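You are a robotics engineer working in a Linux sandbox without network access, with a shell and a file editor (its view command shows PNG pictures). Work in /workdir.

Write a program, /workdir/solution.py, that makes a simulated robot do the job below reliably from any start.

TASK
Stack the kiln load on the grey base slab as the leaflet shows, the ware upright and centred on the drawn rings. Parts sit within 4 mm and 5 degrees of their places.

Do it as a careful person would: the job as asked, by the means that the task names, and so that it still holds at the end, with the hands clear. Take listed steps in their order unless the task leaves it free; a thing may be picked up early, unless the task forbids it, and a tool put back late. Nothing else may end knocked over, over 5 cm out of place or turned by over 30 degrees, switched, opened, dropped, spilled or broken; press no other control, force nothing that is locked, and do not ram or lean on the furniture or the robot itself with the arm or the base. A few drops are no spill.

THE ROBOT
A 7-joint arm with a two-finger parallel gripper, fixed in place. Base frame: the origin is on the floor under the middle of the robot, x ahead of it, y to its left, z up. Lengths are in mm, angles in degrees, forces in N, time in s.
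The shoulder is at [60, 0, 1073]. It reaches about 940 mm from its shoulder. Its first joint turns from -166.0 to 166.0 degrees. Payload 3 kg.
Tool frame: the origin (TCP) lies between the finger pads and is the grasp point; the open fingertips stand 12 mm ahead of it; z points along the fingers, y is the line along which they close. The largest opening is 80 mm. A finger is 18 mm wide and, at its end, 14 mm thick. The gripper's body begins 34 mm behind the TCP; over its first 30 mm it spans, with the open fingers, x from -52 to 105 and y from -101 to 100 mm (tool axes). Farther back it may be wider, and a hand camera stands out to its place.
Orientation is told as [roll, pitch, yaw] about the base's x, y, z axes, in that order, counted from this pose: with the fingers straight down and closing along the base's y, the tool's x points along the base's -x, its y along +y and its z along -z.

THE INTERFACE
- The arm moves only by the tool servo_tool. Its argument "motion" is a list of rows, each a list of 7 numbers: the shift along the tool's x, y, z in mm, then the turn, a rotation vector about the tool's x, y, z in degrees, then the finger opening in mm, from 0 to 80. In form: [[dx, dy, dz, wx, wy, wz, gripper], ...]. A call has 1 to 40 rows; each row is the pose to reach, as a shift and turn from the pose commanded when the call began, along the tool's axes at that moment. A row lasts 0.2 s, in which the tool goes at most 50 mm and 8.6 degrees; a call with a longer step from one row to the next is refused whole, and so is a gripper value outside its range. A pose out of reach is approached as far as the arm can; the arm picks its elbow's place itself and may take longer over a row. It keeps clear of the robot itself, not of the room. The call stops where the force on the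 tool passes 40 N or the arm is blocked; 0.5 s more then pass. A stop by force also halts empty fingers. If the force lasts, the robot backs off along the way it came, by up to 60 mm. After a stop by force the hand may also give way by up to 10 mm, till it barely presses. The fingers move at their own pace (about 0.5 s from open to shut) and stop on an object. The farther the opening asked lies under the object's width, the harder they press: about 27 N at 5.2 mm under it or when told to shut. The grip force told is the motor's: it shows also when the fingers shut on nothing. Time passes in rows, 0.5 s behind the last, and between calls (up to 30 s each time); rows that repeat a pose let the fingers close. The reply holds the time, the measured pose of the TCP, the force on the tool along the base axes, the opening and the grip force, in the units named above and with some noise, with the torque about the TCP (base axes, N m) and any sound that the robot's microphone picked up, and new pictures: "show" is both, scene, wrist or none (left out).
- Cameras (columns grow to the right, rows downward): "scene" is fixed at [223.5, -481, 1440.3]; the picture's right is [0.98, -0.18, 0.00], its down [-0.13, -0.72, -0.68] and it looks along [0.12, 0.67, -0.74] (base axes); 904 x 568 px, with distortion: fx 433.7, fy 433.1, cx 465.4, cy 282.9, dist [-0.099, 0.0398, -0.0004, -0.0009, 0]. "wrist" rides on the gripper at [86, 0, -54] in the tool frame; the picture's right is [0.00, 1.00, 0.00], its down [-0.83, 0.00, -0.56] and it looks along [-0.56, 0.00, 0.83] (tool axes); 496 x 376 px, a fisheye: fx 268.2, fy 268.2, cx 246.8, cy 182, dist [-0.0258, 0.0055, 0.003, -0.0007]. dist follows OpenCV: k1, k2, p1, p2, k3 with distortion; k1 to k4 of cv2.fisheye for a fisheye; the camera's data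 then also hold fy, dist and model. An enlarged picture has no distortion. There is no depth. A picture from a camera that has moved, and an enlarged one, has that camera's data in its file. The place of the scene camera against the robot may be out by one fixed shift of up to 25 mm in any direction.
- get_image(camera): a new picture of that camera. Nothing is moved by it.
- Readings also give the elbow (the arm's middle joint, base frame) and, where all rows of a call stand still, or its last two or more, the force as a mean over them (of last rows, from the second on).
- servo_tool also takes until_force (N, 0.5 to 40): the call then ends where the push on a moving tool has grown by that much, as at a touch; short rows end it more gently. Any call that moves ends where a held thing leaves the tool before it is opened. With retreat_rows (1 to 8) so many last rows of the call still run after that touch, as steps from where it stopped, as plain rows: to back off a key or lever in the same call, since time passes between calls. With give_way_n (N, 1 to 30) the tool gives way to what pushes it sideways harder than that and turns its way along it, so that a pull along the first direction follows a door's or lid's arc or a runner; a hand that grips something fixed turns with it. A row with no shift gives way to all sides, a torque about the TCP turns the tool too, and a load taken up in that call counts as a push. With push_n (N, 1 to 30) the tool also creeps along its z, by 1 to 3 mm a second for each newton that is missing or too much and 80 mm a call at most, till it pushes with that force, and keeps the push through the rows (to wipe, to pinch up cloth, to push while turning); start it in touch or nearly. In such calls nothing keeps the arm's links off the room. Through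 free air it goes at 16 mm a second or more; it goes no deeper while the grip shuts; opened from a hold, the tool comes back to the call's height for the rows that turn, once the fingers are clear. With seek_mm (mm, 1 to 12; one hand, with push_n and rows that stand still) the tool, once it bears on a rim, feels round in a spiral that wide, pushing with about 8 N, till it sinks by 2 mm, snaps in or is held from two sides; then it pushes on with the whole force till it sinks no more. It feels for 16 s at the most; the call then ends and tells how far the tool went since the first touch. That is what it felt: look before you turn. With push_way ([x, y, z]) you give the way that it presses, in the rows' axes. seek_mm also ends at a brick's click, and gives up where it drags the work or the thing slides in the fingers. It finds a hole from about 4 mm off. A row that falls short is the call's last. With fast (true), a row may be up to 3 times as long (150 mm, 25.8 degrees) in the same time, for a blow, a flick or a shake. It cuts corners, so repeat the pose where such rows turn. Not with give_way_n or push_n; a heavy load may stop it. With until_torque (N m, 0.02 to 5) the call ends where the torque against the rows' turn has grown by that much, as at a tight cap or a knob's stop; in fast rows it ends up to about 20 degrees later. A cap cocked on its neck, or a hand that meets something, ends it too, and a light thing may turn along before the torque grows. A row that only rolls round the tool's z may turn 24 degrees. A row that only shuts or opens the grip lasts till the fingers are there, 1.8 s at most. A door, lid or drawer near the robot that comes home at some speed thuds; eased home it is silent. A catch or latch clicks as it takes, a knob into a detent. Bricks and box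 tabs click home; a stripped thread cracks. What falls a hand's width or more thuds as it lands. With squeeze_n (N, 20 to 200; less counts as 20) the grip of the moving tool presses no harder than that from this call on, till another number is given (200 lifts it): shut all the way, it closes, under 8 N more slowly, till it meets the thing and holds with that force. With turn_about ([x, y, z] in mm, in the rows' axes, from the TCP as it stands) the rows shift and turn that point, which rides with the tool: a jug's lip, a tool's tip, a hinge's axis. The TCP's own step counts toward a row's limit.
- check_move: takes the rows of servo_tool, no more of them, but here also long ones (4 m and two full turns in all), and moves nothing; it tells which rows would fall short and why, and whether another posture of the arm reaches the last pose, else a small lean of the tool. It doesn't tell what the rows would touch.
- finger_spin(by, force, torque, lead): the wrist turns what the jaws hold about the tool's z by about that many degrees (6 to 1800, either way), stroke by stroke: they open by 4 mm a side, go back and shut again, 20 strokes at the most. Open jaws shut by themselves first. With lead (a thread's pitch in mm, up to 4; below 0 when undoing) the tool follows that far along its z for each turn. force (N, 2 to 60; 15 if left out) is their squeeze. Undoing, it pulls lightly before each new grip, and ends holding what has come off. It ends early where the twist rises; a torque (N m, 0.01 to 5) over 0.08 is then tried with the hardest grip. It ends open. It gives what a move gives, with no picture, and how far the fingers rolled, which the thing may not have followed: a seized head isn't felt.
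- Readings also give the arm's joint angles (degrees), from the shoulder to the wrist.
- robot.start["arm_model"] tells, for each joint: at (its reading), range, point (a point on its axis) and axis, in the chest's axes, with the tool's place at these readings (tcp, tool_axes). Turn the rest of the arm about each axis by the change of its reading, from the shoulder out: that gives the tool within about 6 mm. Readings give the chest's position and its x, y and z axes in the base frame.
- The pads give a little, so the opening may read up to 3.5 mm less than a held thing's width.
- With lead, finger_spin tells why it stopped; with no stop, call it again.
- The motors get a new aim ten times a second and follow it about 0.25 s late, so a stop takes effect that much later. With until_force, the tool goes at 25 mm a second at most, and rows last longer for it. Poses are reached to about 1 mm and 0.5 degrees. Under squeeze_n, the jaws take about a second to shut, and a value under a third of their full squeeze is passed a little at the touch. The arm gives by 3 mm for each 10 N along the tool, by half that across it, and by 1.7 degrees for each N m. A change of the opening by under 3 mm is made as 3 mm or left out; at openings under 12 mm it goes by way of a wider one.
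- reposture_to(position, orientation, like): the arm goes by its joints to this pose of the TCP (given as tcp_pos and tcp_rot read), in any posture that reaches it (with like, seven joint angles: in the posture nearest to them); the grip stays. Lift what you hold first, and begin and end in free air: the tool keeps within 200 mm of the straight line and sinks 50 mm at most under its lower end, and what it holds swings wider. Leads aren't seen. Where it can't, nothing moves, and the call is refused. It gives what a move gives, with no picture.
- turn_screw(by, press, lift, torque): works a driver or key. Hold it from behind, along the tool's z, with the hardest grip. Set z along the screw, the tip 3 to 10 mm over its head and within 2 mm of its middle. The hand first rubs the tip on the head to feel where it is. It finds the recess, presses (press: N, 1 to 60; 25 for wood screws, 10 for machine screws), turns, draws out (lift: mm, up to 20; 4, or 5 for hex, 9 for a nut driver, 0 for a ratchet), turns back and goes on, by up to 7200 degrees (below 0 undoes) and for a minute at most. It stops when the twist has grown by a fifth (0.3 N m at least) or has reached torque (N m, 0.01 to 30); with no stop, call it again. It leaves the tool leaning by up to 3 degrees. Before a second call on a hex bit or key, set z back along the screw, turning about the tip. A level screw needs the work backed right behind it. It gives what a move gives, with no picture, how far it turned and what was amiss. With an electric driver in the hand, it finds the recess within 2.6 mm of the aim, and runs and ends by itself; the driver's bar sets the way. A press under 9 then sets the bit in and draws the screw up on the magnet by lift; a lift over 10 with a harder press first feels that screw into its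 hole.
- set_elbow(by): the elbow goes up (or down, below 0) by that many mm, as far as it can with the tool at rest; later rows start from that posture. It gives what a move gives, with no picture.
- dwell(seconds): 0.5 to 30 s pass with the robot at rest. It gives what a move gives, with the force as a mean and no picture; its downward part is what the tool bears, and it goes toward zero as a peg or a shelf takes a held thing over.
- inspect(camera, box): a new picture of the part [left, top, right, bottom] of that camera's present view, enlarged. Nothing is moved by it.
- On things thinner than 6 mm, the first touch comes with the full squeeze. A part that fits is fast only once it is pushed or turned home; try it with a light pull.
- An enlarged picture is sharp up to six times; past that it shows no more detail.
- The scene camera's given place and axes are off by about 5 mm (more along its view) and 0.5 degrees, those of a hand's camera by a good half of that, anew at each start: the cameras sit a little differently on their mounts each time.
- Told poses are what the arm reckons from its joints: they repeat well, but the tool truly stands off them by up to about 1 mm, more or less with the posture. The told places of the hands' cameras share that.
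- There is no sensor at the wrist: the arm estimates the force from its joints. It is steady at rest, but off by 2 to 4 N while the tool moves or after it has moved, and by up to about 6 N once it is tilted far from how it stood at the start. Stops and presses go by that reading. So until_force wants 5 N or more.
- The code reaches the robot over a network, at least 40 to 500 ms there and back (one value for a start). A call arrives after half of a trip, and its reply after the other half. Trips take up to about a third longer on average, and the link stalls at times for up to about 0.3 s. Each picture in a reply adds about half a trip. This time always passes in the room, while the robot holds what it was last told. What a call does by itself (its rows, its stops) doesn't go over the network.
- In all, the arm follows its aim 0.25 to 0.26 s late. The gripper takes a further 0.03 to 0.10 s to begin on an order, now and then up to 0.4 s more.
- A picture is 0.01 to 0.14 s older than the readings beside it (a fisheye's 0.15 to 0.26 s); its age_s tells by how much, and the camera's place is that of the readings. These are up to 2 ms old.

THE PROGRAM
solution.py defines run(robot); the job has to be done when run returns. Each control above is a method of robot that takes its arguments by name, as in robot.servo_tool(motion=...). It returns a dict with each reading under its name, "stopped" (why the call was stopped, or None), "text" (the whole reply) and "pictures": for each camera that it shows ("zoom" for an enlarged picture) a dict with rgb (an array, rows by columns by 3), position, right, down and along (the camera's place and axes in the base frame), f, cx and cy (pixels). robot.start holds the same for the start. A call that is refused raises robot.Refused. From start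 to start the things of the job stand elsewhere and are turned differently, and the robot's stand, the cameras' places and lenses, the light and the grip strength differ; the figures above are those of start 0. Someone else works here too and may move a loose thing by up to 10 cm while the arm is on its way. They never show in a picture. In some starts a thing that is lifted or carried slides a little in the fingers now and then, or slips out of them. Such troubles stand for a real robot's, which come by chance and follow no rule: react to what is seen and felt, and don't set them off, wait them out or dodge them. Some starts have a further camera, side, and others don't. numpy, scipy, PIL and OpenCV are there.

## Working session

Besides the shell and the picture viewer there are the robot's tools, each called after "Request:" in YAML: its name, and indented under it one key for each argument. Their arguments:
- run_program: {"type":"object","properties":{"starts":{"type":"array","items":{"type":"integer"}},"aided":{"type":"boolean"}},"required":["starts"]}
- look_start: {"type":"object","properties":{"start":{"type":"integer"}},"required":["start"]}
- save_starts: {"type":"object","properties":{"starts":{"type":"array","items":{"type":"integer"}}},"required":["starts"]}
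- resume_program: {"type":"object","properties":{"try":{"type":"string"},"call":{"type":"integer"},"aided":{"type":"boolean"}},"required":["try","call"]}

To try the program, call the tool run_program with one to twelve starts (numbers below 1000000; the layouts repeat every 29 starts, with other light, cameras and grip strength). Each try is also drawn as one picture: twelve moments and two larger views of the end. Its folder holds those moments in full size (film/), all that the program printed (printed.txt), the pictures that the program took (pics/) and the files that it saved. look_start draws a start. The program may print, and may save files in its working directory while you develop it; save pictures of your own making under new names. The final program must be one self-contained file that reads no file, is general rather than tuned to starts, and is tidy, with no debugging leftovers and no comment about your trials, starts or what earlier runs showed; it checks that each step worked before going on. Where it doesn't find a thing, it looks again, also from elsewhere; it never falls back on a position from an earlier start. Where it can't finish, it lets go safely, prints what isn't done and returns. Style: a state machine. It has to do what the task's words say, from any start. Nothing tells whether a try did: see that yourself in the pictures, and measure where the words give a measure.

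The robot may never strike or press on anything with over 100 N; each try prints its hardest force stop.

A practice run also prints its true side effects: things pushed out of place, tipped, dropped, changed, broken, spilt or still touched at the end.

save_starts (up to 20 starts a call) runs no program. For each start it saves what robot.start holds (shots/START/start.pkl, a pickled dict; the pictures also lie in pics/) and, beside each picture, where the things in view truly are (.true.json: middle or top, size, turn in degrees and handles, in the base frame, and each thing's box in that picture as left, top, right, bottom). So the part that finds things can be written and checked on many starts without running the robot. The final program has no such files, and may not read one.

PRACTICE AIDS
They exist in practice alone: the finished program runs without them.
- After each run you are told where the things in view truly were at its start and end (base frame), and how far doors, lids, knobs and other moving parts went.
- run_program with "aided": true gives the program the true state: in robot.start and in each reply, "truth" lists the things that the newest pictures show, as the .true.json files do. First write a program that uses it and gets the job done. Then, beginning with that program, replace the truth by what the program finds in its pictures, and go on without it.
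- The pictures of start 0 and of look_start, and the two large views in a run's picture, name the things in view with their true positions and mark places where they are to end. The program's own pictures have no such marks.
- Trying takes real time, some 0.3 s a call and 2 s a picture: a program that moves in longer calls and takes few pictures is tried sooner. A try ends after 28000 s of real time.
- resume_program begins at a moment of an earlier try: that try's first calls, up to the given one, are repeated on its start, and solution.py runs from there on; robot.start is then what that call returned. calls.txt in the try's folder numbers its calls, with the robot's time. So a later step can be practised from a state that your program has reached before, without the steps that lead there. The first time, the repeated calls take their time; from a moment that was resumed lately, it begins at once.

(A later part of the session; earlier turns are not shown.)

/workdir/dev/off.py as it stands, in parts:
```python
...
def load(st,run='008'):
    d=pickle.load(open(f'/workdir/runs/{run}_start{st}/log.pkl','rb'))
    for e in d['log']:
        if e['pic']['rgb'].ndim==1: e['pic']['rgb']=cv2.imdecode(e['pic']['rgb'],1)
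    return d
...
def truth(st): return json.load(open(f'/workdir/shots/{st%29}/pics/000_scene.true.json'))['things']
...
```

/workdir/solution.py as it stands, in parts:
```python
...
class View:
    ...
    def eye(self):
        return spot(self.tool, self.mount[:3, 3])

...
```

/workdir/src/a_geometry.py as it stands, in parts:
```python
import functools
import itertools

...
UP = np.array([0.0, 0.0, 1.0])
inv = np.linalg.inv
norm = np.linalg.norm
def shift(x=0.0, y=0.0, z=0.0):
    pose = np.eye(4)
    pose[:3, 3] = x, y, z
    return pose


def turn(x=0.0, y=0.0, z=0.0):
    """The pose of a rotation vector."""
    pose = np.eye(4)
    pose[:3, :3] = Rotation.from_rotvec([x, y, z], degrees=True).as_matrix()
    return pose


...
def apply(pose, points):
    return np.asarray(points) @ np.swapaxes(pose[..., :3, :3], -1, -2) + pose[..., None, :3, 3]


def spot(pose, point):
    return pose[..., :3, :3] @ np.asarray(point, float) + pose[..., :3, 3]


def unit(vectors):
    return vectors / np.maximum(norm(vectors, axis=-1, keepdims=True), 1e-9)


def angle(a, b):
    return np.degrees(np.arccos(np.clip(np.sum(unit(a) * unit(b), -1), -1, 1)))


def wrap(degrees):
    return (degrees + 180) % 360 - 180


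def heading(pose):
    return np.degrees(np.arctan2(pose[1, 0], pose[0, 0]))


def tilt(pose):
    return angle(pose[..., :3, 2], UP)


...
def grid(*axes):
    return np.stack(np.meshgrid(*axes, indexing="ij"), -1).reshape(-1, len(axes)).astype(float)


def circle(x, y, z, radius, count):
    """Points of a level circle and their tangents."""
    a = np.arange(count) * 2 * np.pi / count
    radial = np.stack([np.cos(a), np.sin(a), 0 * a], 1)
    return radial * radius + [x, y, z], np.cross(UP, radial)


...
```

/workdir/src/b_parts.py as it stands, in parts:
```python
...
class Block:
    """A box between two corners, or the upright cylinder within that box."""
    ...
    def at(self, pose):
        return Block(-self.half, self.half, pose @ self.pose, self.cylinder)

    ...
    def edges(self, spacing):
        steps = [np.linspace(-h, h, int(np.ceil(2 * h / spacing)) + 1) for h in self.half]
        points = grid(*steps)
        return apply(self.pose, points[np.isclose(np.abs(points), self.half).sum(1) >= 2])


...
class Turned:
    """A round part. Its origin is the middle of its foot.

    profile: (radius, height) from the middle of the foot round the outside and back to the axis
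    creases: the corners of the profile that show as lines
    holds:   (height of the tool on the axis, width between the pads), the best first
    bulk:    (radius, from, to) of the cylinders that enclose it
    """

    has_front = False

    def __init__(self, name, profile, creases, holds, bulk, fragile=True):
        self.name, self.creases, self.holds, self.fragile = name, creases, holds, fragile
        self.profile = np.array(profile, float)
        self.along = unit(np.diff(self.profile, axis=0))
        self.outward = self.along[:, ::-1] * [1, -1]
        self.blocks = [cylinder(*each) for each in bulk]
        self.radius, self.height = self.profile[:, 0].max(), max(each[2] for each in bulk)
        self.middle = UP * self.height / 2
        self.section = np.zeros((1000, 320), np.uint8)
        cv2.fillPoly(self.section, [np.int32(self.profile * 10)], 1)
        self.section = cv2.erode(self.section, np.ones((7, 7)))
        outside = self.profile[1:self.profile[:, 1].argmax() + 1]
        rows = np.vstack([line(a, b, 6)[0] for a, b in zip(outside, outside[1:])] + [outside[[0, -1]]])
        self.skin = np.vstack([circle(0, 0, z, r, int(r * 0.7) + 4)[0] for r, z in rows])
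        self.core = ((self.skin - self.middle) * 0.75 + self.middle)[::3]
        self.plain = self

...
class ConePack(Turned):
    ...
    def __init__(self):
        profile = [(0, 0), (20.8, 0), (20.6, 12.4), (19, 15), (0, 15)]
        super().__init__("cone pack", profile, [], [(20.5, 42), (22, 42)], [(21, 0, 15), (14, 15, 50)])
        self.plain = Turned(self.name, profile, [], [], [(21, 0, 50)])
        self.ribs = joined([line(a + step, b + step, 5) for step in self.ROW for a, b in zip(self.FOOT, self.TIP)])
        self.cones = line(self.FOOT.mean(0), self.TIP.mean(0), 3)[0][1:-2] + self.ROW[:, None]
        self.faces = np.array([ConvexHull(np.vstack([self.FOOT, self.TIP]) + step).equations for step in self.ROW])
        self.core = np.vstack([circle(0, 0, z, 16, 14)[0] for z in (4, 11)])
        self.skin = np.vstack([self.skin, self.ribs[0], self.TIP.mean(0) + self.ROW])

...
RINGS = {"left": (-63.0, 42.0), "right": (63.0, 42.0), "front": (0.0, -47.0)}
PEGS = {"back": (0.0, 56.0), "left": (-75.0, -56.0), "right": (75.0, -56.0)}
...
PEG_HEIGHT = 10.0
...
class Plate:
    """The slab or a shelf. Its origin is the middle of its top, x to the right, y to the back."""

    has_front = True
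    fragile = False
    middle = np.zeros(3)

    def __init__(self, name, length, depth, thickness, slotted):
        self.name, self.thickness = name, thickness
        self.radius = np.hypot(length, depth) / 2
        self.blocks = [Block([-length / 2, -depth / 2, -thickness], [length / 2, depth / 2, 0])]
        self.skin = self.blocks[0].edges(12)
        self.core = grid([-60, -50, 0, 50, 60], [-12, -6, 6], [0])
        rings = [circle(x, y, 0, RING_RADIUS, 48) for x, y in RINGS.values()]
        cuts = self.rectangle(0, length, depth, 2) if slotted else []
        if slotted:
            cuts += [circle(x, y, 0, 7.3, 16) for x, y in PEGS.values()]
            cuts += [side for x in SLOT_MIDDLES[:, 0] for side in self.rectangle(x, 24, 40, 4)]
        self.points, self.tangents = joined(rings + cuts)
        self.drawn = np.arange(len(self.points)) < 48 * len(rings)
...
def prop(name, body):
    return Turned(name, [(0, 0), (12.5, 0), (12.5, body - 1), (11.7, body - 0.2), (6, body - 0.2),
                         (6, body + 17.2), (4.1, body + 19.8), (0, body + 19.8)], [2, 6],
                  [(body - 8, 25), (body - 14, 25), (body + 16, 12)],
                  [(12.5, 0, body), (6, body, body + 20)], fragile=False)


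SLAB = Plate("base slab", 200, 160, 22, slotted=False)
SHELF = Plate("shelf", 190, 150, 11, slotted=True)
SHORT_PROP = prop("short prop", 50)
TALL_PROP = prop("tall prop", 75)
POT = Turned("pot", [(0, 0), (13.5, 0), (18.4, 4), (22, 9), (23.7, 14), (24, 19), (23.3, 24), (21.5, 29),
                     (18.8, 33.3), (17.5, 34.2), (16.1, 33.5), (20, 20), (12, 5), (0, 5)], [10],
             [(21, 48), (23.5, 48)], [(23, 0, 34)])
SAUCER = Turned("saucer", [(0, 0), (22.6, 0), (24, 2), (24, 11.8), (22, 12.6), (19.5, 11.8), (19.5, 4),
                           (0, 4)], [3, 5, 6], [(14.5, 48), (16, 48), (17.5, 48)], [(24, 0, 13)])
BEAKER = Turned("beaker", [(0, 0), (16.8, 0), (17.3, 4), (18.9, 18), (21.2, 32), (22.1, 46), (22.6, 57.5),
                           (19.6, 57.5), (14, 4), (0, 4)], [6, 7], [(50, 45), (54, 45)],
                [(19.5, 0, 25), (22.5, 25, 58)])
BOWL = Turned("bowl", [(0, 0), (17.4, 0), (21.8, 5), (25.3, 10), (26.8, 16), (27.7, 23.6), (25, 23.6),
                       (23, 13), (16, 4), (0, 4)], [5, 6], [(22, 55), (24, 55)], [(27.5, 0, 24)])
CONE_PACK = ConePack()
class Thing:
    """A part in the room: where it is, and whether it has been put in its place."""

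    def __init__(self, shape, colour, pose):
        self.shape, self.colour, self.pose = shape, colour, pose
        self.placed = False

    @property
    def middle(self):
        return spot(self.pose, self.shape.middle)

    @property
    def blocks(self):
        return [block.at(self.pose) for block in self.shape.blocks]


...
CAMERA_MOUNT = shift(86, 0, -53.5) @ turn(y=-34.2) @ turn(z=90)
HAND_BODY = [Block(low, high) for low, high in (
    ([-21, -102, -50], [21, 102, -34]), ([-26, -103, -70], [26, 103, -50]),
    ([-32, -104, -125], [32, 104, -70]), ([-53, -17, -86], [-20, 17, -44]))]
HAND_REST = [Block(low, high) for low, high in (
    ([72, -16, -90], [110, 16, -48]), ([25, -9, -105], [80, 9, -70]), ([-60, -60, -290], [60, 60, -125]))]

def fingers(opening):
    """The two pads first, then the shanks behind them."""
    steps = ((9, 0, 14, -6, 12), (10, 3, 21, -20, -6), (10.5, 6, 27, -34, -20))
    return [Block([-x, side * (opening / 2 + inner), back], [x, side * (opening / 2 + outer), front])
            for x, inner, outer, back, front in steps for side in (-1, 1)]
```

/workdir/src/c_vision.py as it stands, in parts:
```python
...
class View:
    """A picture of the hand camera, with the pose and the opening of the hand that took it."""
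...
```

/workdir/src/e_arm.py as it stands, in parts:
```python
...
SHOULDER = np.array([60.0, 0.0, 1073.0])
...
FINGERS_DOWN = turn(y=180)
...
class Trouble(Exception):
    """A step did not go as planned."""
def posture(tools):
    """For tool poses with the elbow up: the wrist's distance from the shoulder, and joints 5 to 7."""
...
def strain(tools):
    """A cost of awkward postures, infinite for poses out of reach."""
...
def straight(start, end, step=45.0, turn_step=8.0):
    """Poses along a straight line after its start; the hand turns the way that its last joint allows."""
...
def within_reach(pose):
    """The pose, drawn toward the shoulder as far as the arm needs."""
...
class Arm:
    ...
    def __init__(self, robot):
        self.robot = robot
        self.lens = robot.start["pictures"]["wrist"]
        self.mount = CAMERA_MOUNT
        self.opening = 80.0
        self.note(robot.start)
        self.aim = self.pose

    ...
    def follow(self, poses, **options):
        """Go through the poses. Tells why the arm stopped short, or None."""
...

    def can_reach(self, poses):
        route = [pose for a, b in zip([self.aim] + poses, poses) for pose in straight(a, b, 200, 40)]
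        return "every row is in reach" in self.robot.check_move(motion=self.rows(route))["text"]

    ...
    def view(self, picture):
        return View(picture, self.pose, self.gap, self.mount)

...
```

```bash
cd /workdir && python3 - <<'EOF'
s=open('src/b_parts.py').read()
s=s.replace("    holds:   (height of the tool on the axis, width between the pads), the best first\n",
"    holds:   (height of the pads' touch, how far that lies ahead of the TCP, width), the best first\n")
s=s.replace("        self.name, self.creases, self.holds, self.fragile = name, creases, holds, fragile\n",
"        self.name, self.creases, self.fragile = name, creases, fragile\n        self.holds = [(UP * height, depth, width) for height, depth, width in holds]\n")
s=s.replace('''    has_front = False

''','''    has_front = False
    azimuths = np.arange(0, 360, 10)
    finger_room = 13

''')
s=s.replace("[(20.5, 42), (22, 42)]","[(10.5, 8.5, 41.5), (11.5, 9, 41.5)]")
s=s.replace("[(body - 8, 25), (body - 14, 25), (body + 16, 12)]","[(body - 10, 3, 25), (body - 20, 7, 25), (body + 10, 6, 12)]")
s=s.replace("[(21, 48), (23.5, 48)]","[(18, 3, 48), (18, 7, 48)]")
s=s.replace("[(14.5, 48), (16, 48), (17.5, 48)]","[(7, 7.5, 48), (8, 8.5, 48), (9.5, 9.5, 48)]")
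s=s.replace("[(50, 45), (54, 45)]","[(46, 3, 45), (48, 7, 45), (34, 7, 43)]")
s=s.replace("[(22, 55), (24, 55)]","[(18, 3, 55), (19, 7, 55)]")
s=s.replace('''    middle = np.zeros(3)

''','''    middle = np.zeros(3)
    # By the bridge between the slots, or between a slot and the end of the shelf.
    holds = [(np.array([x, 0, -5.5]), 6, width) for x, width in ((0, 34), (-68, 54), (68, 54))]
    azimuths = np.array([90, 270])
    finger_room = 9

''')
s=s.replace('''    """A part in the room: where it is, and whether it has been put in its place."""

    def __init__(self, shape, colour, pose):
        self.shape, self.colour, self.pose = shape, colour, pose
        self.placed = False
''','''    """A part in the room."""

    def __init__(self, shape, colour, pose):
        self.shape, self.colour, self.pose = shape, colour, pose
''')
s=s.replace('''def fingers(opening):
    """The two pads first, then the shanks behind them."""
    steps = ((9, 0, 14, -6, 12), (10, 3, 21, -20, -6), (10.5, 6, 27, -34, -20))
    return [Block([-x, side * (opening / 2 + inner), back], [x, side * (opening / 2 + outer), front])
            for x, inner, outer, back, front in steps for side in (-1, 1)]
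''','''def fingers(opening):
    """The two pads first, then the shanks behind them."""
    steps = ((9, 0, 14, -6, 12), (10, 3, 21, -20, -6), (10.5, 6, 27, -34, -20))
    return [Block([-x, side * (opening / 2 + inner), back], [x, side * (opening / 2 + outer), front])
            for x, inner, outer, back, front in steps for side in (-1, 1)]


@functools.cache
def hand(opening):
    """The blocks of the whole hand, and points on them."""
    blocks = fingers(opening) + HAND_BODY + HAND_REST
    return blocks, np.vstack([block.edges(6 if k < 2 else 25) for k, block in enumerate(blocks)])
''')
open('src/b_parts.py','w').write(s)

s=open('src/e_arm.py').read()
s=s.replace("        self.mount = CAMERA_MOUNT\n","        self.mount, self.grey = CAMERA_MOUNT, np.zeros(2)\n")
s=s.replace("View(picture, self.pose, self.gap, self.mount)","View(picture, self.pose, self.gap, self.mount, self.grey)")
s=s.replace('''    def can_reach(self''','''    def lower(self, distance, force=7):
        """Go down, slowly toward the end, until something is touched. Tells whether it was."""
        left = [distance]
        while left[-1] > 0:
            left.append(left[-1] - np.clip(left[-1] / 8, 1, 4))
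        poses = [shift(z=max(each, 0) - distance) @ self.aim for each in left[1:]]
        return bool(self.follow(poses, until_force=force))

    def can_reach(self''')
open('src/e_arm.py','w').write(s)
EOF
cat > src/f_room.py <<'EOF'


# ---------------------------------------------------------------- clearance

# All in the frame of the slab, which is fixed to the board.
BOARD_TOP, BENCH_TOP = -22.0, -34.0
BOARD = Block([-420, -210, BENCH_TOP], [420, 120, BOARD_TOP])
BENCH = Block([-1000, -260, BENCH_TOP - 40], [420, 500, BENCH_TOP])
LEAFLET_ZONE = Block([-340, 0, 0], [300, 200, 350], shift(0, 125, BENCH_TOP) @ turn(x=-19))
AISLE_ZONE = Block([-900, -800, -300], [-150, -380, 220])
UNSEEN_ZONE = Block([-560, -270, BENCH_TOP], [450, 130, BOARD_TOP + 100])
AMPLE = 22


class Room:
    """The bench and the things on it."""

    def __init__(self, slab):
        self.slab = slab
        self.things = []
        self.all_seen = False

    def floors(self, without=()):
        """The surfaces that things can stand on."""
        return ([block.at(self.slab) for block in (BOARD, BENCH, *SLAB.blocks)]
                + [thing.blocks[0] for thing in self.things if thing.shape is SHELF and thing not in without])

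    def ware(self, without=()):
        return [thing for thing in self.things if thing.shape is not SHELF and thing not in without]

    def screens(self, without=()):
        """The blocks that can hide something from the camera."""
        return ([block for thing in self.ware(without) for block in thing.blocks]
                + [Block(1 - floor.half, floor.half - 1, floor.pose) for floor in self.floors(without)])

    def clearance(self, tools, blocks, skin, without, floor_factor):
        """For each tool pose, how near a body that rides on the tool comes to an obstacle.

        A gap to a floor counts floor_factor times."""
        zones = (LEAFLET_ZONE, AISLE_ZONE) if self.all_seen else (LEAFLET_ZONE, AISLE_ZONE, UNSEEN_ZONE)
        walls = [(floor, floor_factor) for floor in self.floors(without)] + [(zone.at(self.slab), 1) for zone in zones]
        points = np.vstack([apply(self.slab, circle(x, y, PEG_HEIGHT, 6, 6)[0]) for x, y in PEGS.values()]
                           + [apply(thing.pose, thing.shape.skin) for thing in self.ware(without)])
        gaps = np.full(len(tools), 40.0)
        for first in range(0, len(tools), 40):
            batch, gap = tools[first:first + 40], gaps[first:first + 40]
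            moved = apply(batch, skin)
            low, high = moved.min((0, 1)) - 40, moved.max((0, 1)) + 40
            for wall, factor in walls:
                if wall.distance((low + high) / 2) < norm(high - low) / 2:
                    np.minimum(gap, wall.distance(moved).min(1) * factor, out=gap)
            near = apply(inv(batch), points[((points > low) & (points < high)).all(1)])
            for block in blocks:
                np.minimum(gap, block.distance(near).min(1, initial=40), out=gap)
        return gaps

    def hand_clearance(self, tools, opening, without=(), floor_factor=1):
        return self.clearance(tools, *hand(round(opening)), without, floor_factor)

    def load_clearance(self, tools, thing, grip):
        blocks = [block.at(grip) for block in thing.shape.blocks]
        return self.clearance(tools, blocks, apply(grip, thing.shape.skin), (thing,), 1)

    def route(self, start, end, opening, thing=None, grip=None):
        """The lowest way up, across and down from one tool pose to another that keeps well clear."""
        def gaps(tools):
            gap = self.hand_clearance(tools, opening, (thing,))
            return np.minimum(gap, self.load_clearance(tools, thing, grip)) if thing else gap

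        needed = gaps(np.array([start, end])) - 2
        for height in (-np.inf, *(min(start[2, 3], end[2, 3]) + np.arange(20, 400, 20))):
            corners = [start] + [shift(z=max(height - pose[2, 3], 0)) @ pose for pose in (start, end)] + [end]
            across = np.array([within_reach(pose) for pose in straight(*corners[1:3], 15, 5)])
            travel = norm(across[:, None, :3, 3] - np.array([start, end])[:, :3, 3], axis=2)
            if (gaps(across) >= np.minimum((needed + 0.5 * travel).min(1), AMPLE)).all():
                return [within_reach(pose) for a, b in zip(corners, corners[1:]) if not np.allclose(a, b)
                        for pose in straight(a, b)][:-1] + [end]
        raise Trouble("there is no clear way")

    def viewpoint(self, target, distance, opening, yaw=0.0, lean=10.0):
        """The free tool pose nearest to the wish that has the target in the middle of the picture."""
        options = grid(np.arange(-180, 180, 15), np.arange(-10, 41, 10), distance + np.array([0, 40, 80, 160]))
        tools = np.array([shift(*target) @ turn(z=heading(self.slab) + 90 + a) @ turn(y=b) @ FINGERS_DOWN
                          @ shift(*-spot(CAMERA_MOUNT, UP * far)) for a, b, far in options])
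        cost = (strain(tools) + np.abs(wrap(options[:, 0] - yaw)) / 20 + np.abs(options[:, 1] - lean) / 12
                + (options[:, 2] - distance) / 40)
        for tool in tools[np.argsort(cost)[:np.isfinite(cost).sum()]]:
            if self.hand_clearance(tool[None], opening)[0] > AMPLE:
                return tool
        raise Trouble("there is no place to look from")
EOF
cat > src/g_planning.py <<'EOF'


# ---------------------------------------------------------------- choosing grips

HOVER = 70
LEANS = (0, 8, 15, 22, 30, 38, 45, 60, 75, 90, 105, 120, 135, 150)


@dataclass
class Move:
    """How a thing is to be taken to a goal."""
    thing: Thing
    goal: np.ndarray
    grip: np.ndarray  # the thing's pose in the frame of the tool
    width: float
    cost: float

    @property
    def opening(self):
        return self.width + self.thing.shape.finger_room

    @property
    def pick(self):
        return self.thing.pose @ inv(self.grip)


def backed_off(tools, distance):
    """The tools, raised as steeply as an open hand can leave what stands between its fingers."""
    closing = tools[..., :3, 1]
    moved = tools.copy()
    moved[..., :3, 3] += distance * unit(UP - closing * closing[..., 2:])
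    return moved


def access_cost(room, thing, tools, opening):
    """For each tool pose, the cost of coming down to it with an open hand; infinite where it cannot."""
    slope = angle(tools[:, :3, 2], -UP)
    cost = np.maximum(strain(tools), strain(backed_off(tools, HOVER))) + np.where(slope < 95, slope / 30, np.inf)
    gaps = np.full(len(tools), 14.0)
    for distance in (0, 12, 25, 45, HOVER):
        open_ = np.isfinite(cost) & (gaps > 3)
        if open_.any():
            gap = room.hand_clearance(backed_off(tools[open_], distance), opening, (thing,), floor_factor=4)
            gaps[open_] = np.minimum(gaps[open_], gap)
    return cost + np.where(gaps > 3, (14 - gaps) ** 2 / 16, np.inf)


def twist_between(a, b):
    return np.abs(posture(a)[3] - posture(b)[3])


def grip_families(shape):
    """Grips that differ only in their azimuth, as (cost, width, tool poses in the part's frame), the best first."""
    families = []
    for (rank, (touch, depth, width)), lean, side in itertools.product(enumerate(shape.holds), LEANS, (1, -1)):
        tools = np.array([shift(*touch) @ turn(z=a) @ turn(y=side * lean) @ FINGERS_DOWN @ shift(z=-depth)
                          for a in shape.azimuths])
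        skin = apply(inv(tools[0]), shape.skin)
        if (lean or side > 0) and min(block.distance(skin).min() for block in HAND_BODY + HAND_REST) > 2:
            cost = lean / 40 + rank / 2 + norm(touch[:2]) / 12 + (4 if width < 20 else 0)
            families.append((cost, width, tools))
    return sorted(families, key=lambda family: family[0])


def plan_move(room, thing, goal, limit=np.inf):
    """The cheapest grip that serves both to pick the thing up and to set it down at the goal, or None."""
    best = None
    for cost, width, tools in grip_families(thing.shape):
        picks, places = thing.pose @ tools, goal @ tools
        least = cost + sum((strain(each) + angle(each[:, :3, 2], -UP) / 30).min() for each in (picks, places))
        if least >= limit:
            continue
        opening = width + thing.shape.finger_room
        pick_cost = access_cost(room, thing, picks, opening)
        if cost + pick_cost.min() >= limit:
            continue
        totals = (cost + pick_cost[:, None] + access_cost(room, thing, places, opening - 4)
                  + twist_between(picks[:, None], places) / 120)
        if thing.shape.has_front:
            totals[~np.eye(len(tools), dtype=bool)] = np.inf
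        if totals.min() < limit:
            limit = totals.min()
            pick, place = np.unravel_index(totals.argmin(), totals.shape)
            best = Move(thing, places[place] @ inv(tools[pick]), inv(tools[pick]), width, limit)
    return best


def parking_places(room, thing):
    """Free resting poses on the board: upright ones, then lying ones; the handiest first."""
    spots = apply(room.slab, grid(np.arange(-360, 361, 30), (-165, -140, -115), [BOARD_TOP]))
    spots = spots[np.argsort(np.abs(norm(spots[:, :2] - SHOULDER[:2], axis=1) - 480) + norm(spots - thing.middle, axis=1) / 4)]
    others = np.vstack([apply(room.slab, SLAB.skin)] + [apply(each.pose, each.shape.skin) for each in room.things
                                                         if each is not thing])
    space = norm(spots[:, None, :2] - others[:, :2], axis=2).min(1)
    spots = spots[space > min(space.max() - 5, 60)][:3]
    upright = [shift(*each) @ turn(z=heading(room.slab) + a) for each in spots
               for a in ((0, 90, 180, 270) if thing.shape.has_front else (0,))]
    lying = [shift(*each + UP * thing.shape.radius) @ turn(z=heading(room.slab) + a) @ turn(y=90)
             @ shift(*-thing.shape.middle) for each in spots for a in (-90, 0, 180, 90)]
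    return upright + (lying if tilt(thing.pose) > 60 else [])


def plan_detour(room, thing, goal):
    """A move to a place from which the thing can be taken to its goal with another grip, or None."""
    start = thing.pose
    for place in parking_places(room, thing):
        move = plan_move(room, thing, place, 20)
        if move:
            thing.pose = move.goal
            onward = plan_move(room, thing, goal, 20)
            thing.pose = start
            if onward:
                move.cost += onward.cost
                return move
    return None
EOF
sed -i 's/^import itertools/import itertools\nfrom dataclasses import dataclass/' src/a_geometry.py
cat > src/b_steps.py <<'EOF'


# ---------------------------------------------------------------- the leaflet


@dataclass(eq=False)
class Step:
    """One part of the load: its place in the slab's frame, and the steps whose parts carry it."""
    name: str
    shape: object
    colour: str
    place: np.ndarray
    rests_on: tuple = ()
    thing: Thing = None
    tries: int = 0


def leaflet():
    """The steps in the leaflet's order."""
    def step(where, shape, colour, xy, height, rests_on=()):
        return Step(f"{where} {shape.name}", shape, colour, shift(*xy, height), tuple(rests_on))

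    short = [step(where, SHORT_PROP, "buff", xy, 0) for where, xy in PEGS.items()]
    pots = [step(colour, POT, colour, RINGS[where], 0)
            for where, colour in (("left", "blue"), ("right", "green"), ("front", "yellow"))]
    lower = step("lower", SHELF, "grey", (0, 0), 61, short)
    tall = [step(where, TALL_PROP, "buff", xy, 61, [under]) for (where, xy), under in zip(PEGS.items(), short)]
    saucers = [step(where, SAUCER, "terracotta", RINGS[where], 61, [lower]) for where in ("left", "right")]
    beakers = [step(colour, BEAKER, colour, under.place[:2, 3], 65, [under])
               for colour, under in zip(("green", "blue"), saucers)]
    cones = step("front", CONE_PACK, "clay", RINGS["front"], 61, [lower])
    upper = step("upper", SHELF, "grey", (0, 0), 147, tall)
    bowl = step("yellow", BOWL, "yellow", RINGS["front"], 147, [upper])
    return [*short, *pots, lower, *tall, *saucers, *beakers, cones, upper, bowl]
EOF
cat > dev/plan.py <<'EOF'
exec(open('/workdir/dev/off.py').read())
SH={'short kiln prop':SHORT_PROP,'tall kiln prop':TALL_PROP,'unfired pinch pot':POT,'drip saucer':SAUCER,'unfired beaker':BEAKER,'cone pack':CONE_PACK,'unfired salt dish':BOWL,'slotted kiln shelf':SHELF}
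def world(st):
    tr=truth(st); sh=[t for t in tr if 'shelf' in t['name']]
    slab=shift(*np.mean([t['centre'] for t in sh],0)[:2],764)@turn(z=sh[0]['yaw'])@shift(y=-30)
    room=Room(slab); room.all_seen=True
    for t in tr:
        s=SH.get(t['name'])
        if s is None: continue
        c=np.array(t['centre'])
        if s is SHELF: p=shift(*c[:2],769)@turn(z=t['yaw'])
        else:
            az=heading(slab)+(180 if t['tilt']>80 else -90)
            p=shift(*c)@turn(z=az)@turn(y=t['tilt'])@turn(z=t['yaw']-az)@shift(*-s.middle)
            if t['tilt']<2: p[2,3]=t['foot_top_z'][0]
        room.things.append(Thing(s,None,p))
    return room
def desc(m):
    tool=inv(m.grip); return f"c{m.cost:.1f} w{m.width:.0f} lean{angle(tool[:3,2],-UP):.0f} z{tool[2,3]:.0f} slope{angle(m.pick[:3,2],-UP):.0f}"
if __name__=='__main__':
  for st in map(int,sys.argv[1:]):
    room=world(st); steps=leaflet(); used=[]; o=[]; t0=time.time()
    for step in steps:
        c=[t for t in room.things if t.shape is step.shape and t not in used]
        if not c: continue
        goal=room.slab@step.place
        c.sort(key=lambda t:norm(t.middle-SHOULDER)+5*tilt(t.pose)); th=c[0]
        m=plan_move(room,th,goal)
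        if m is None or m.cost>9:
            d=plan_detour(room,th,goal)
            o.append(f"{step.name} t{tilt(th.pose):.0f} {spot(inv(room.slab),th.middle).round()} direct {desc(m) if m else None} detour {desc(d)+' t'+str(round(tilt(d.goal))) if d else None}")
        elif m.cost>5: o.append(f"{step.name} t{tilt(th.pose):.0f} {desc(m)}")
        th.pose=goal; used.append(th)
    print(st,f'{time.time()-t0:.0f}s','\n    '.join(o),flush=True)
EOF
export OMP_NUM_THREADS=1 OPENBLAS_NUM_THREADS=1; (python3 dev/plan.py $(seq 0 14) > /tmp/a.txt 2>&1 & python3 dev/plan.py $(seq 15 28) > /tmp/b.txt 2>&1; wait); cat /tmp/a.txt /tmp/b.txt
```

```text
0 35s right short prop t90 [-463.  -79.  -22.] direct None detour c23.4 w25 lean90 z30 slope1 t90
    left saucer t0 c6.9 w48 lean22 z18 slope22
    right saucer t0 [ -31. -122.  -16.] direct None detour None
    front cone pack t0 [180. -75.   3.] direct None detour None
1 29s yellow pot t0 [-152.   56.   -5.] direct c10.6 w48 lean15 z25 slope15 detour c8.8 w48 lean15 z25 slope15 t0
    left saucer t32 c8.5 w48 lean22 z18 slope18
    right saucer t0 c7.4 w48 lean22 z18 slope22
    front cone pack t27 [ -75. -227.   -3.] direct None detour None
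    upper shelf t0 [-315.   30.    5.] direct None detour None
2 27s front cone pack t34 [ 279. -225.   -2.] direct None detour None
    upper shelf t0 [-315.   30.    5.] direct c9.7 w54 lean8 z0 slope8 detour None
3 31s front cone pack t0 [182. -82.   3.] direct None detour None
    upper shelf t0 c7.1 w34 lean22 z0 slope22
4 28s yellow pot t32 c6.8 w48 lean15 z21 slope17
    left saucer t0 c5.5 w48 lean30 z18 slope30
    right saucer t23 c5.6 w48 lean22 z18 slope11
    front cone pack t28 [ 183. -226.   -3.] direct None detour None
5 24s front cone pack t0 [ 357. -148.    3.] direct None detour None
6 38s right short prop t90 [-469. -161.  -22.] direct None detour None
    left saucer t30 c6.7 w48 lean22 z18 slope15
    right saucer t0 [-194.   66.  -16.] direct None detour None
    front cone pack t0 [138. -14.   3.] direct None detour None
    upper shelf t0 [-315.   30.    5.] direct c13.1 w54 lean22 z0 slope22 detour None
7 30s front cone pack t0 [ 205. -203.    3.] direct None detour None
    upper shelf t0 [-315.   30.    5.] direct c9.7 w54 lean8 z0 slope8 detour None
8 23s front cone pack t0 [ 266. -200.    3.] direct None detour None
9 27s front cone pack t0 [ 216. -205.    3.] direct None detour None
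10 32s yellow pot t0 c5.8 w48 lean15 z21 slope15
    front cone pack t0 [ 238. -101.    3.] direct None detour None
    upper shelf t0 [-315.   30.    5.] direct c13.1 w54 lean22 z0 slope22 detour None
11 36s front cone pack t0 [ 123. -156.    3.] direct None detour None
    upper shelf t0 [-315.   30.    5.] direct c10.8 w54 lean15 z0 slope15 detour None
12 24s yellow pot t45 [ 160. -224.  -12.] direct None detour c7.3 w48 lean45 z20 slope13 t0
    right saucer t0 c7.6 w48 lean22 z18 slope22
    front cone pack t0 [ 207. -103.    3.] direct None detour None
13 17s right saucer t0 c6.9 w48 lean22 z18 slope22
    front cone pack t0 [142.  -8.   3.] direct None detour None
14 22s left saucer t0 c5.4 w48 lean22 z18 slope22
    right saucer t31 c7.8 w48 lean30 z18 slope12
    front cone pack t0 [ 147. -145.    3.] direct None detour None
15 31s green pot t44 [  70. -225.  -12.] direct c14.5 w48 lean38 z20 slope14 detour c6.3 w48 lean45 z20 slope13 t0
    front cone pack t0 [180.   4.   3.] direct None detour None
    upper shelf t0 [-315.   30.    5.] direct c10.8 w54 lean15 z0 slope15 detour None
16 33s right short prop t90 [-462. -122.  -22.] direct None detour None
    left saucer t0 c8.1 w48 lean30 z18 slope30
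    right saucer t24 c5.2 w48 lean22 z18 slope14
    front cone pack t0 [200. -91.   3.] direct None detour None
17 36s right short prop t0 c5.2 w25 lean22 z43 slope22
    front cone pack t0 [ 205. -112.    3.] direct None detour None
    upper shelf t0 [-315.   30.    5.] direct c12.3 w54 lean15 z0 slope15 detour None
18 24s right saucer t0 c8.3 w48 lean22 z18 slope22
    front cone pack t0 [ 187. -105.    3.] direct None detour None
19 31s blue pot t33 [ -55. -227.  -12.] direct c9.0 w48 lean22 z24 slope18 detour c6.8 w48 lean45 z23 slope23 t0
    green pot t37 [ 120. -226.  -12.] direct c12.8 w48 lean30 z24 slope20 detour c10.5 w48 lean30 z24 slope20 t0
    left saucer t27 c6.6 w48 lean30 z18 slope14
    front cone pack t0 [148. -27.   3.] direct None detour None
20 19s left saucer t26 c7.0 w48 lean30 z18 slope13
    front cone pack t0 [ -13. -130.    3.] direct None detour None
21 25s right short prop t0 c5.2 w25 lean15 z43 slope15
    blue pot t0 c8.8 w48 lean30 z21 slope30
    yellow pot t0 [-175.   78.   -5.] direct c10.5 w48 lean8 z25 slope8 detour c9.9 w48 lean15 z25 slope15 t0
    front cone pack t0 [ 173. -119.    3.] direct None detour None
22 24s right short prop t90 [-201. -263.  -22.] direct None detour c16.6 w12 lean75 z62 slope15 t0
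    left saucer t0 c5.8 w48 lean0 z16 slope0
    right saucer t0 c5.3 w48 lean8 z16 slope8
    front cone pack t30 [ 332. -226.   -3.] direct None detour None
    upper shelf t0 [-315.   30.    5.] direct c10.8 w54 lean15 z0 slope15 detour None
23 28s left saucer t0 [  44. -116.  -16.] direct c20.3 w48 lean45 z16 slope45 detour c23.7 w48 lean45 z16 slope45 t0
    front cone pack t0 [ 224. -114.    3.] direct None detour None
24 31s yellow pot t0 c8.0 w48 lean8 z25 slope8
    right saucer t25 c6.4 w48 lean30 z18 slope15
    front cone pack t0 [ 179. -200.    3.] direct None detour None
25 29s blue pot t31 c6.2 w48 lean30 z21 slope12
    front cone pack t0 [ 328. -191.    3.] direct None detour None
    upper shelf t0 [-315.   30.    5.] direct c9.7 w54 lean8 z0 slope8 detour None
26 33s green pot t35 c6.5 w48 lean22 z21 slope16
    yellow pot t0 c5.8 w48 lean15 z21 slope15
    front cone pack t34 [ 272. -225.   -2.] direct None detour None
    upper shelf t0 [-315.   30.    5.] direct c13.1 w54 lean22 z0 slope22 detour None
27 25s left saucer t0 c7.2 w48 lean22 z18 slope22
    front cone pack t0 [ 352. -174.    3.] direct None detour None
28 18s yellow pot t0 c5.8 w48 lean15 z21 slope15
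    front cone pack t0 [ 365. -200.    3.] direct None detour None
    upper shelf t0 [-315.   30.    5.] direct c13.1 w54 lean22 z0 slope22 detour None
```

```bash
cd /workdir && cat > dev/plan2.py <<'EOF'
__name__='x'
exec(open('/workdir/dev/plan.py').read())
st=int(sys.argv[1]); room=world(st); steps=leaflet(); room.things=[]
print('slab',room.slab[:3,3],heading(room.slab))
for step in steps:
    goal=room.slab@step.place; th=Thing(step.shape,None,goal)
    if step.shape in (SAUCER,CONE_PACK,BEAKER):
        fam=grip_families(step.shape); print(step.name,len(fam),[round(f[0],2) for f in fam[:5]])
        for cost,w,tools in fam[:1]:
            az=np.arange(0,360,5); T=np.array([goal@turn(z=a)@tools[0] for a in az])
            g=np.min([room.hand_clearance(backed_off(T,d),w+9,(th,),4) for d in (0,12,25,45,70)],0); s=strain(T)
            print('   ',[(int(a),round(float(x),1),round(float(y),1)) for a,x,y in zip(az,g,s) if x>0])
    room.things.append(th)
EOF
python3 dev/plan2.py 0
```

```text
slab [570. 180. 764.] -89.99999999999999
left saucer 81 [np.float64(0.0), np.float64(0.2), np.float64(0.2), np.float64(0.38), np.float64(0.38)]
    [(35, 0.5, 0.3), (40, 1.0, 0.3), (45, 5.6, 0.3), (50, 10.0, 0.3), (55, 9.2, 0.3), (60, 5.1, 0.3), (65, 0.9, 0.3), (140, 1.0, 0.3), (145, 5.1, 0.3), (150, 0.1, 0.3), (215, 3.5, 0.3), (220, 7.9, 0.3), (225, 10.0, 0.3), (230, 10.0, 0.3), (235, 9.2, 0.3), (240, 5.1, 0.3), (245, 0.9, 0.3), (320, 1.0, inf), (325, 5.1, inf), (330, 0.1, inf)]
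right saucer 81 [np.float64(0.0), np.float64(0.2), np.float64(0.2), np.float64(0.38), np.float64(0.38)]
    [(30, 0.1, 0.8), (35, 5.1, 0.8), (40, 1.0, 0.8), (115, 0.9, 0.8), (120, 5.1, 0.8), (125, 9.2, 0.8), (130, 10.0, 0.8), (135, 5.6, 0.8), (140, 1.0, 0.8), (145, 0.5, 0.8), (210, 0.1, 0.8), (215, 5.1, 0.8), (220, 1.0, 0.8), (295, 0.9, 2.3), (300, 5.1, 2.6), (305, 9.2, inf), (310, 10.0, inf), (315, 10.0, inf), (320, 7.9, inf), (325, 3.5, inf)]
green beaker 73 [np.float64(0.0), np.float64(0.2), np.float64(0.2), np.float64(0.38), np.float64(0.38)]
    [(10, 1.9, 1.6), (15, 7.4, 1.3), (20, 6.9, 0.9), (25, 6.1, 0.6), (30, 5.4, 0.3), (35, 6.3, 0.0), (40, 9.2, 0.0), (45, 13.3, 0.0), (50, 17.7, 0.0), (55, 19.2, 0.0), (60, 15.8, 0.0), (65, 12.1, 0.0), (70, 6.6, 0.0), (75, 3.0, 0.0), (130, 2.8, 0.0), (135, 7.6, 0.0), (140, 12.3, 0.0), (145, 15.8, 0.0), (150, 11.8, 0.0), (155, 3.9, 0.0), (190, 1.9, 0.0), (195, 7.2, 0.0), (200, 7.5, 0.0), (205, 8.1, 0.0), (210, 9.4, 0.0), (215, 12.7, 0.0), (220, 17.2, 0.0), (225, 22.0, 0.0), (230, 22.2, 0.0), (235, 19.2, 0.0), (240, 15.8, 0.0), (245, 12.3, 0.0), (250, 8.1, 0.0), (255, 3.0, 0.0), (310, 2.8, 1.7), (315, 7.6, inf), (320, 12.3, inf), (325, 15.8, inf), (330, 11.8, inf), (335, 3.9, inf)]
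blue beaker 73 [np.float64(0.0), np.float64(0.2), np.float64(0.2), np.float64(0.38), np.float64(0.38)]
    [(25, 3.9, 0.2), (30, 11.8, 0.2), (35, 15.9, 0.2), (40, 12.3, 0.2), (45, 7.6, 0.2), (50, 2.8, 0.2), (105, 3.0, 0.2), (110, 6.6, 0.2), (115, 12.3, 0.2), (120, 15.8, 0.2), (125, 19.1, 0.2), (130, 17.7, 0.2), (135, 13.3, 0.2), (140, 9.5, 0.2), (145, 6.4, 0.2), (150, 5.5, 0.2), (155, 6.5, 0.2), (160, 7.2, 0.2), (165, 7.5, 0.2), (170, 1.9, 0.2), (205, 3.9, 0.2), (210, 11.8, 0.2), (215, 15.9, 0.2), (220, 12.3, 0.2), (225, 7.6, 0.2), (230, 2.8, 0.2), (285, 3.0, 1.1), (290, 8.1, 1.4), (295, 12.3, 1.7), (300, 15.8, 2.1), (305, 19.1, inf), (310, 22.2, inf), (315, 22.1, inf), (320, 16.9, inf), (325, 12.6, inf), (330, 9.4, inf), (335, 8.1, inf), (340, 7.5, inf), (345, 7.2, inf), (350, 1.9, inf)]
front cone pack 46 [np.float64(0.0), np.float64(0.2), np.float64(0.38), np.float64(0.5), np.float64(0.55)]
    []
```

```bash
cd /workdir && python3 - <<'EOF'
s=open('src/b_steps.py').read()
s=s.replace("*saucers, *beakers, cones, upper","*saucers, cones, *beakers, upper")
s=s.replace('''    """The steps in the leaflet's order."""''','''    """The steps in the leaflet's order. Within one picture, the low cone pack goes in before the beakers."""''')
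open('src/b_steps.py','w').write(s)
EOF
cat > dev/plan3.py <<'EOF'
__name__='x'
exec(open('/workdir/dev/plan.py').read())
for r in (280,320,360,400,450,500,600,700,760,800):
    print(r,[ (z,l,[round(float(x)) for x in posture(T)[:3:2]],round(float(strain(T)),1)) for z in (760,830) for l in (0,-20) for T in [shift(60+r,0,z)@turn(y=l)@FINGERS_DOWN]])
room=world(0); steps=leaflet(); used=[]
for step in steps:
    c=[t for t in room.things if t.shape is step.shape and t not in used]
    if not c: continue
    goal=room.slab@step.place
    c.sort(key=lambda t:norm(t.middle-SHOULDER)+5*tilt(t.pose)); th=c[0]
    if step.shape is SAUCER:
        for cost,w,tools in grip_families(SAUCER)[:7]:
            print(step.name,spot(inv(room.slab),th.middle).round(),round(cost,2),access_cost(room,th,th.pose@tools,61).min().round(1),access_cost(room,th,goal@tools,57).min().round(1))
    th.pose=goal; used.append(th)
EOF
python3 dev/plan3.py
```

```text
280 [(760, 0, [383, 12], inf), (760, -20, [305, 13], inf), (830, 0, [195, 11], inf), (830, -20, [292, 0], inf)]
320 [(760, 0, [422, 16], 3.4), (760, -20, [343, 9], inf), (830, 0, [235, 13], inf), (830, -20, [332, 2], inf)]
360 [(760, 0, [292, 2], inf), (760, -20, [382, 5], inf), (830, 0, [274, 15], 2.9), (830, -20, [372, 5], inf)]
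400 [(760, 0, [330, 6], inf), (760, -20, [421, 1], inf), (830, 0, [314, 18], 2.5), (830, -20, [412, 8], inf)]
450 [(760, 0, [377, 11], inf), (760, -20, [470, 4], inf), (830, 0, [364, 21], 2.1), (830, -20, [462, 12], inf)]
500 [(760, 0, [425, 17], 2.7), (760, -20, [519, 9], inf), (830, 0, [414, 25], 1.6), (830, -20, [512, 16], 3.4)]
600 [(760, 0, [523, 28], 1.3), (760, -20, [618, 22], 2.7), (830, 0, [513, 34], 0.5), (830, -20, [453, 3], inf)]
700 [(760, 0, [621, 41], 0.0), (760, -20, [566, 9], inf), (830, 0, [613, 46], 0.0), (830, -20, [552, 14], 3.0)]
760 [(760, 0, [680, 52], 0.0), (760, -20, [624, 17], 2.6), (830, 0, [673, 56], 0.0), (830, -20, [612, 22], 2.0)]
800 [(760, 0, [720, 69], inf), (760, -20, [663, 24], 1.7), (830, 0, [713, 68], 2.9), (830, -20, [651, 28], 1.2)]
left saucer [ 102. -151.  -16.] 0.0 inf 1.3
left saucer [ 102. -151.  -16.] 0.2 inf 5.1
left saucer [ 102. -151.  -16.] 0.2 inf 5.1
left saucer [ 102. -151.  -16.] 0.38 inf inf
left saucer [ 102. -151.  -16.] 0.38 inf inf
left saucer [ 102. -151.  -16.] 0.5 inf 0.3
left saucer [ 102. -151.  -16.] 0.55 inf inf
right saucer [ -31. -122.  -16.] 0.0 inf 1.8
right saucer [ -31. -122.  -16.] 0.2 inf 5.1
right saucer [ -31. -122.  -16.] 0.2 inf 5.1
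right saucer [ -31. -122.  -16.] 0.38 inf inf
right saucer [ -31. -122.  -16.] 0.38 inf inf
right saucer [ -31. -122.  -16.] 0.5 inf 1.8
right saucer [ -31. -122.  -16.] 0.55 inf inf
```

```bash
cd /workdir && python3 - <<'EOF'
import pickle
S=pickle.load(open('shots/0/start.pkl','rb'))
m=S['arm_model']
print(type(m)); 
for k,v in (m.items() if isinstance(m,dict) else enumerate(m)):
    if isinstance(v,list) and isinstance(v[0],dict):
        for x in v: print(k,x)
    else: print(k,v)
print(S.keys())
EOF
sed -n 60,90p dev/lib0.py; cat runs/007_start23/printed.txt | head -60
```

```text
<class 'dict'>
at [58.22, -25.04, 1.04, 150.12, 0.54, 54.94, 58.83]
range [[-164.0, 164.0], [-99.0, 99.0], [-164.0, 164.0], [6.0, 174.0], [-164.0, 164.0], [-33.0, 179.0], [-209.0, 119.0]]
point [[60.0, 0.0, 0.0], [60.0, 0.0, 0.0], [-10.4, -113.7, 286.3], [27.6, -49.4, 321.2], [214.1, 260.5, 168.0], [214.1, 260.5, 168.0], [259.5, 335.8, 61.0]]
axis [[0.0, 0.0, 1.0], [-0.8501, 0.5267, 0.0], [-0.2229, -0.3598, 0.906], [-0.8586, 0.5126, -0.0077], [0.4233, 0.7003, -0.5748], [-0.8558, 0.5173, 0.0], [-0.0003, -0.0004, -1.0]]
slides [False, False, False, False, False, False, False]
tcp [259.5, 335.7, -39.0]
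tool_axes [[-1.0, -0.0003, 0.0003], [-0.0003, 1.0, -0.0004], [-0.0003, -0.0004, -1.0]]
dict_keys(['stopped', 'text', 't', 'tcp_pos', 'tcp_rot', 'wrist_force', 'moment', 'finger_gap', 'finger_force', 'joint angles', 'elbow', 'chest position', 'chest axes', 'pictures', 'arm_model'])
def goto(a,p,R):
    s0,t0=split(a.p,a.R); s1,t1=split(p,R); n=int(np.ceil(abs(t1-t0)/120+.01)); p0=a.p.copy()
    for k in range(1,n+1):
        f=k/n
        a.move(p0+(np.array(p)-p0)*f,Rot.from_rotvec(s0+(s1-s0)*f).as_matrix()@Rz(t0+(t1-t0)*f)@R0,hold=2 if k==n else 0)
def view(a,T,yaw,lean,d,size,tag,off=0,full=False):
    R=Rz(yaw)@Ry(lean)@R0
    p=np.array(T)-R@(CAM+Ry(off)@AL*d)
    if a.p[2]<900: a.move([*a.p[:2],900],a.R,hold=0)
    goto(a,[*p[:2],max(p[2],900)],R)
    if p[2]<900: a.move(p,R)
    c=dict(a.robot.start['pictures']['wrist']); pm,Rm=pose(a.r)
    c.update(position=pm+Rm@CAM,right=Rm[:,1],down=Rm@[-.8266,0,-.5628],along=Rm@AL)
    uv=project(c,np.array(T,float))[0]; h=size/2/d*268
    if full: a.keep(a.robot.get_image(camera='wrist'),tag)
    a.keep(a.robot.inspect(camera='wrist',box=np.clip([uv[0]-h,uv[1]-h,uv[0]+h,uv[1]+h],0,[496,376,496,376]).tolist()),tag)
    a.save()
SHORT [372.  57. 925.] [31.  -0.3 -4.2] None : row 7 (row 7: joint 4 at its end (1 is at the shoulder); short by 9.0 mm and 3.0 degrees)
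joints allow a turn about the tool's z of: [150.0, -200.0]
chest position: [-0.2, -0.0, 1073.0]
chest axes: [[1.0, 0.0
SHORT [576. 369. 900.] [ 3.7 -8.9 -1.3] None rm can: row 13 (row 13: joint 1 at its end (1 is at the shoulder); short by 10.0 mm and 6.0 degrees)
joints allow a turn about the tool's z of: [60.0, -260.0]
chest position: [-0.1, 0.1, 1073.0]
chest axes: [[1
SHORT [576. 369. 877.] [ 2.9 -7.8 16.7] None arm can: row 1 (row 1: joint 1 at its end (1 is at the shoulder); short by 18.0 mm and 4.0 degrees)
joints allow a turn about the tool's z of: [60.0, -270.0]
chest position: [-0.1, 0.1, 1073.0]
chest axes: [[1.
SHORT [669. 347. 919.] [-11.2  -2.9  -1.1] None he arm can: row 12 (row 12: joint 1 at its end (1 is at the shoulder); short by 11.0 mm and 7.0 degrees)
joints allow a turn about the tool's z of: [220.0, -100.0]
chest position: [-0.1, 0.1, 1073.0]
chest axes
SHORT [595. 402. 909.] [ 59.6 -55.8   8.7] None s the arm can: row 1 (row 1: joint 1 at its end (1 is at the shoulder); short by 3.0 mm and 2.0 degrees)
joints allow a turn about the tool's z of: [220.0, -100.0]
chest position: [-0.1, 0.1, 1073.0]
chest axes
SHORT [532. 460. 900.] [ 119.7 -112.2   16.9] None  arm can: row 1 (row 1: joint 1 at its end (1 is at the shoulder); short by 4.0 mm and 2.0 degrees)
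joints allow a turn about the tool's z of: [210.0, -110.0]
chest position: [-0.1, 0.1, 1073.0]
chest axes: [[1
SHORT [532. 460. 859.] [ 117.  -110.2   56.8] None he arm can: row 1 (row 1: joint 1 at its end (1 is at the shoulder); short by 5.0 mm and 3.0 degrees)
joints allow a turn about the tool's z of: [210.0, -110.0]
chest position: [-0.1, 0.1, 1073.0]
chest axes: [
SHORT [351. 460. 900.] [ 4.6 -2.6  0.6] None he arm can: row 12 (row 12: joint 1 at its end (1 is at the shoulder); short by 5.0 mm and 2.0 degrees)
joints allow a turn about the tool's z of: [0.0, -320.0]
chest position: [-0.1, 0.1, 1073.0]
chest axes: [
SHORT [351. 460. 895.] [ 3.9 -3.   4.5] None  arm can: row 1 (row 1: joint 1 at its end (1 is at the shoulder); short by 7.0 mm and 2.0 degrees)
joints allow a turn about the tool's z of: [0.0, -320.0]
chest position: [-0.2, 0.1, 1073.0]
chest axes: [[1.0
SHORT [625. 438. 901.] [-41.8 -11.1  -1.4] None the arm can: row 9 (row 9: joint 1 at its end (1 is at the shoulder); short by 10.0 mm and 6.0 degrees)
joints allow a turn about the tool's z of: [190.0, -130.0]
chest position: [-0.1, 0.1, 1073.0]
chest axes:
```

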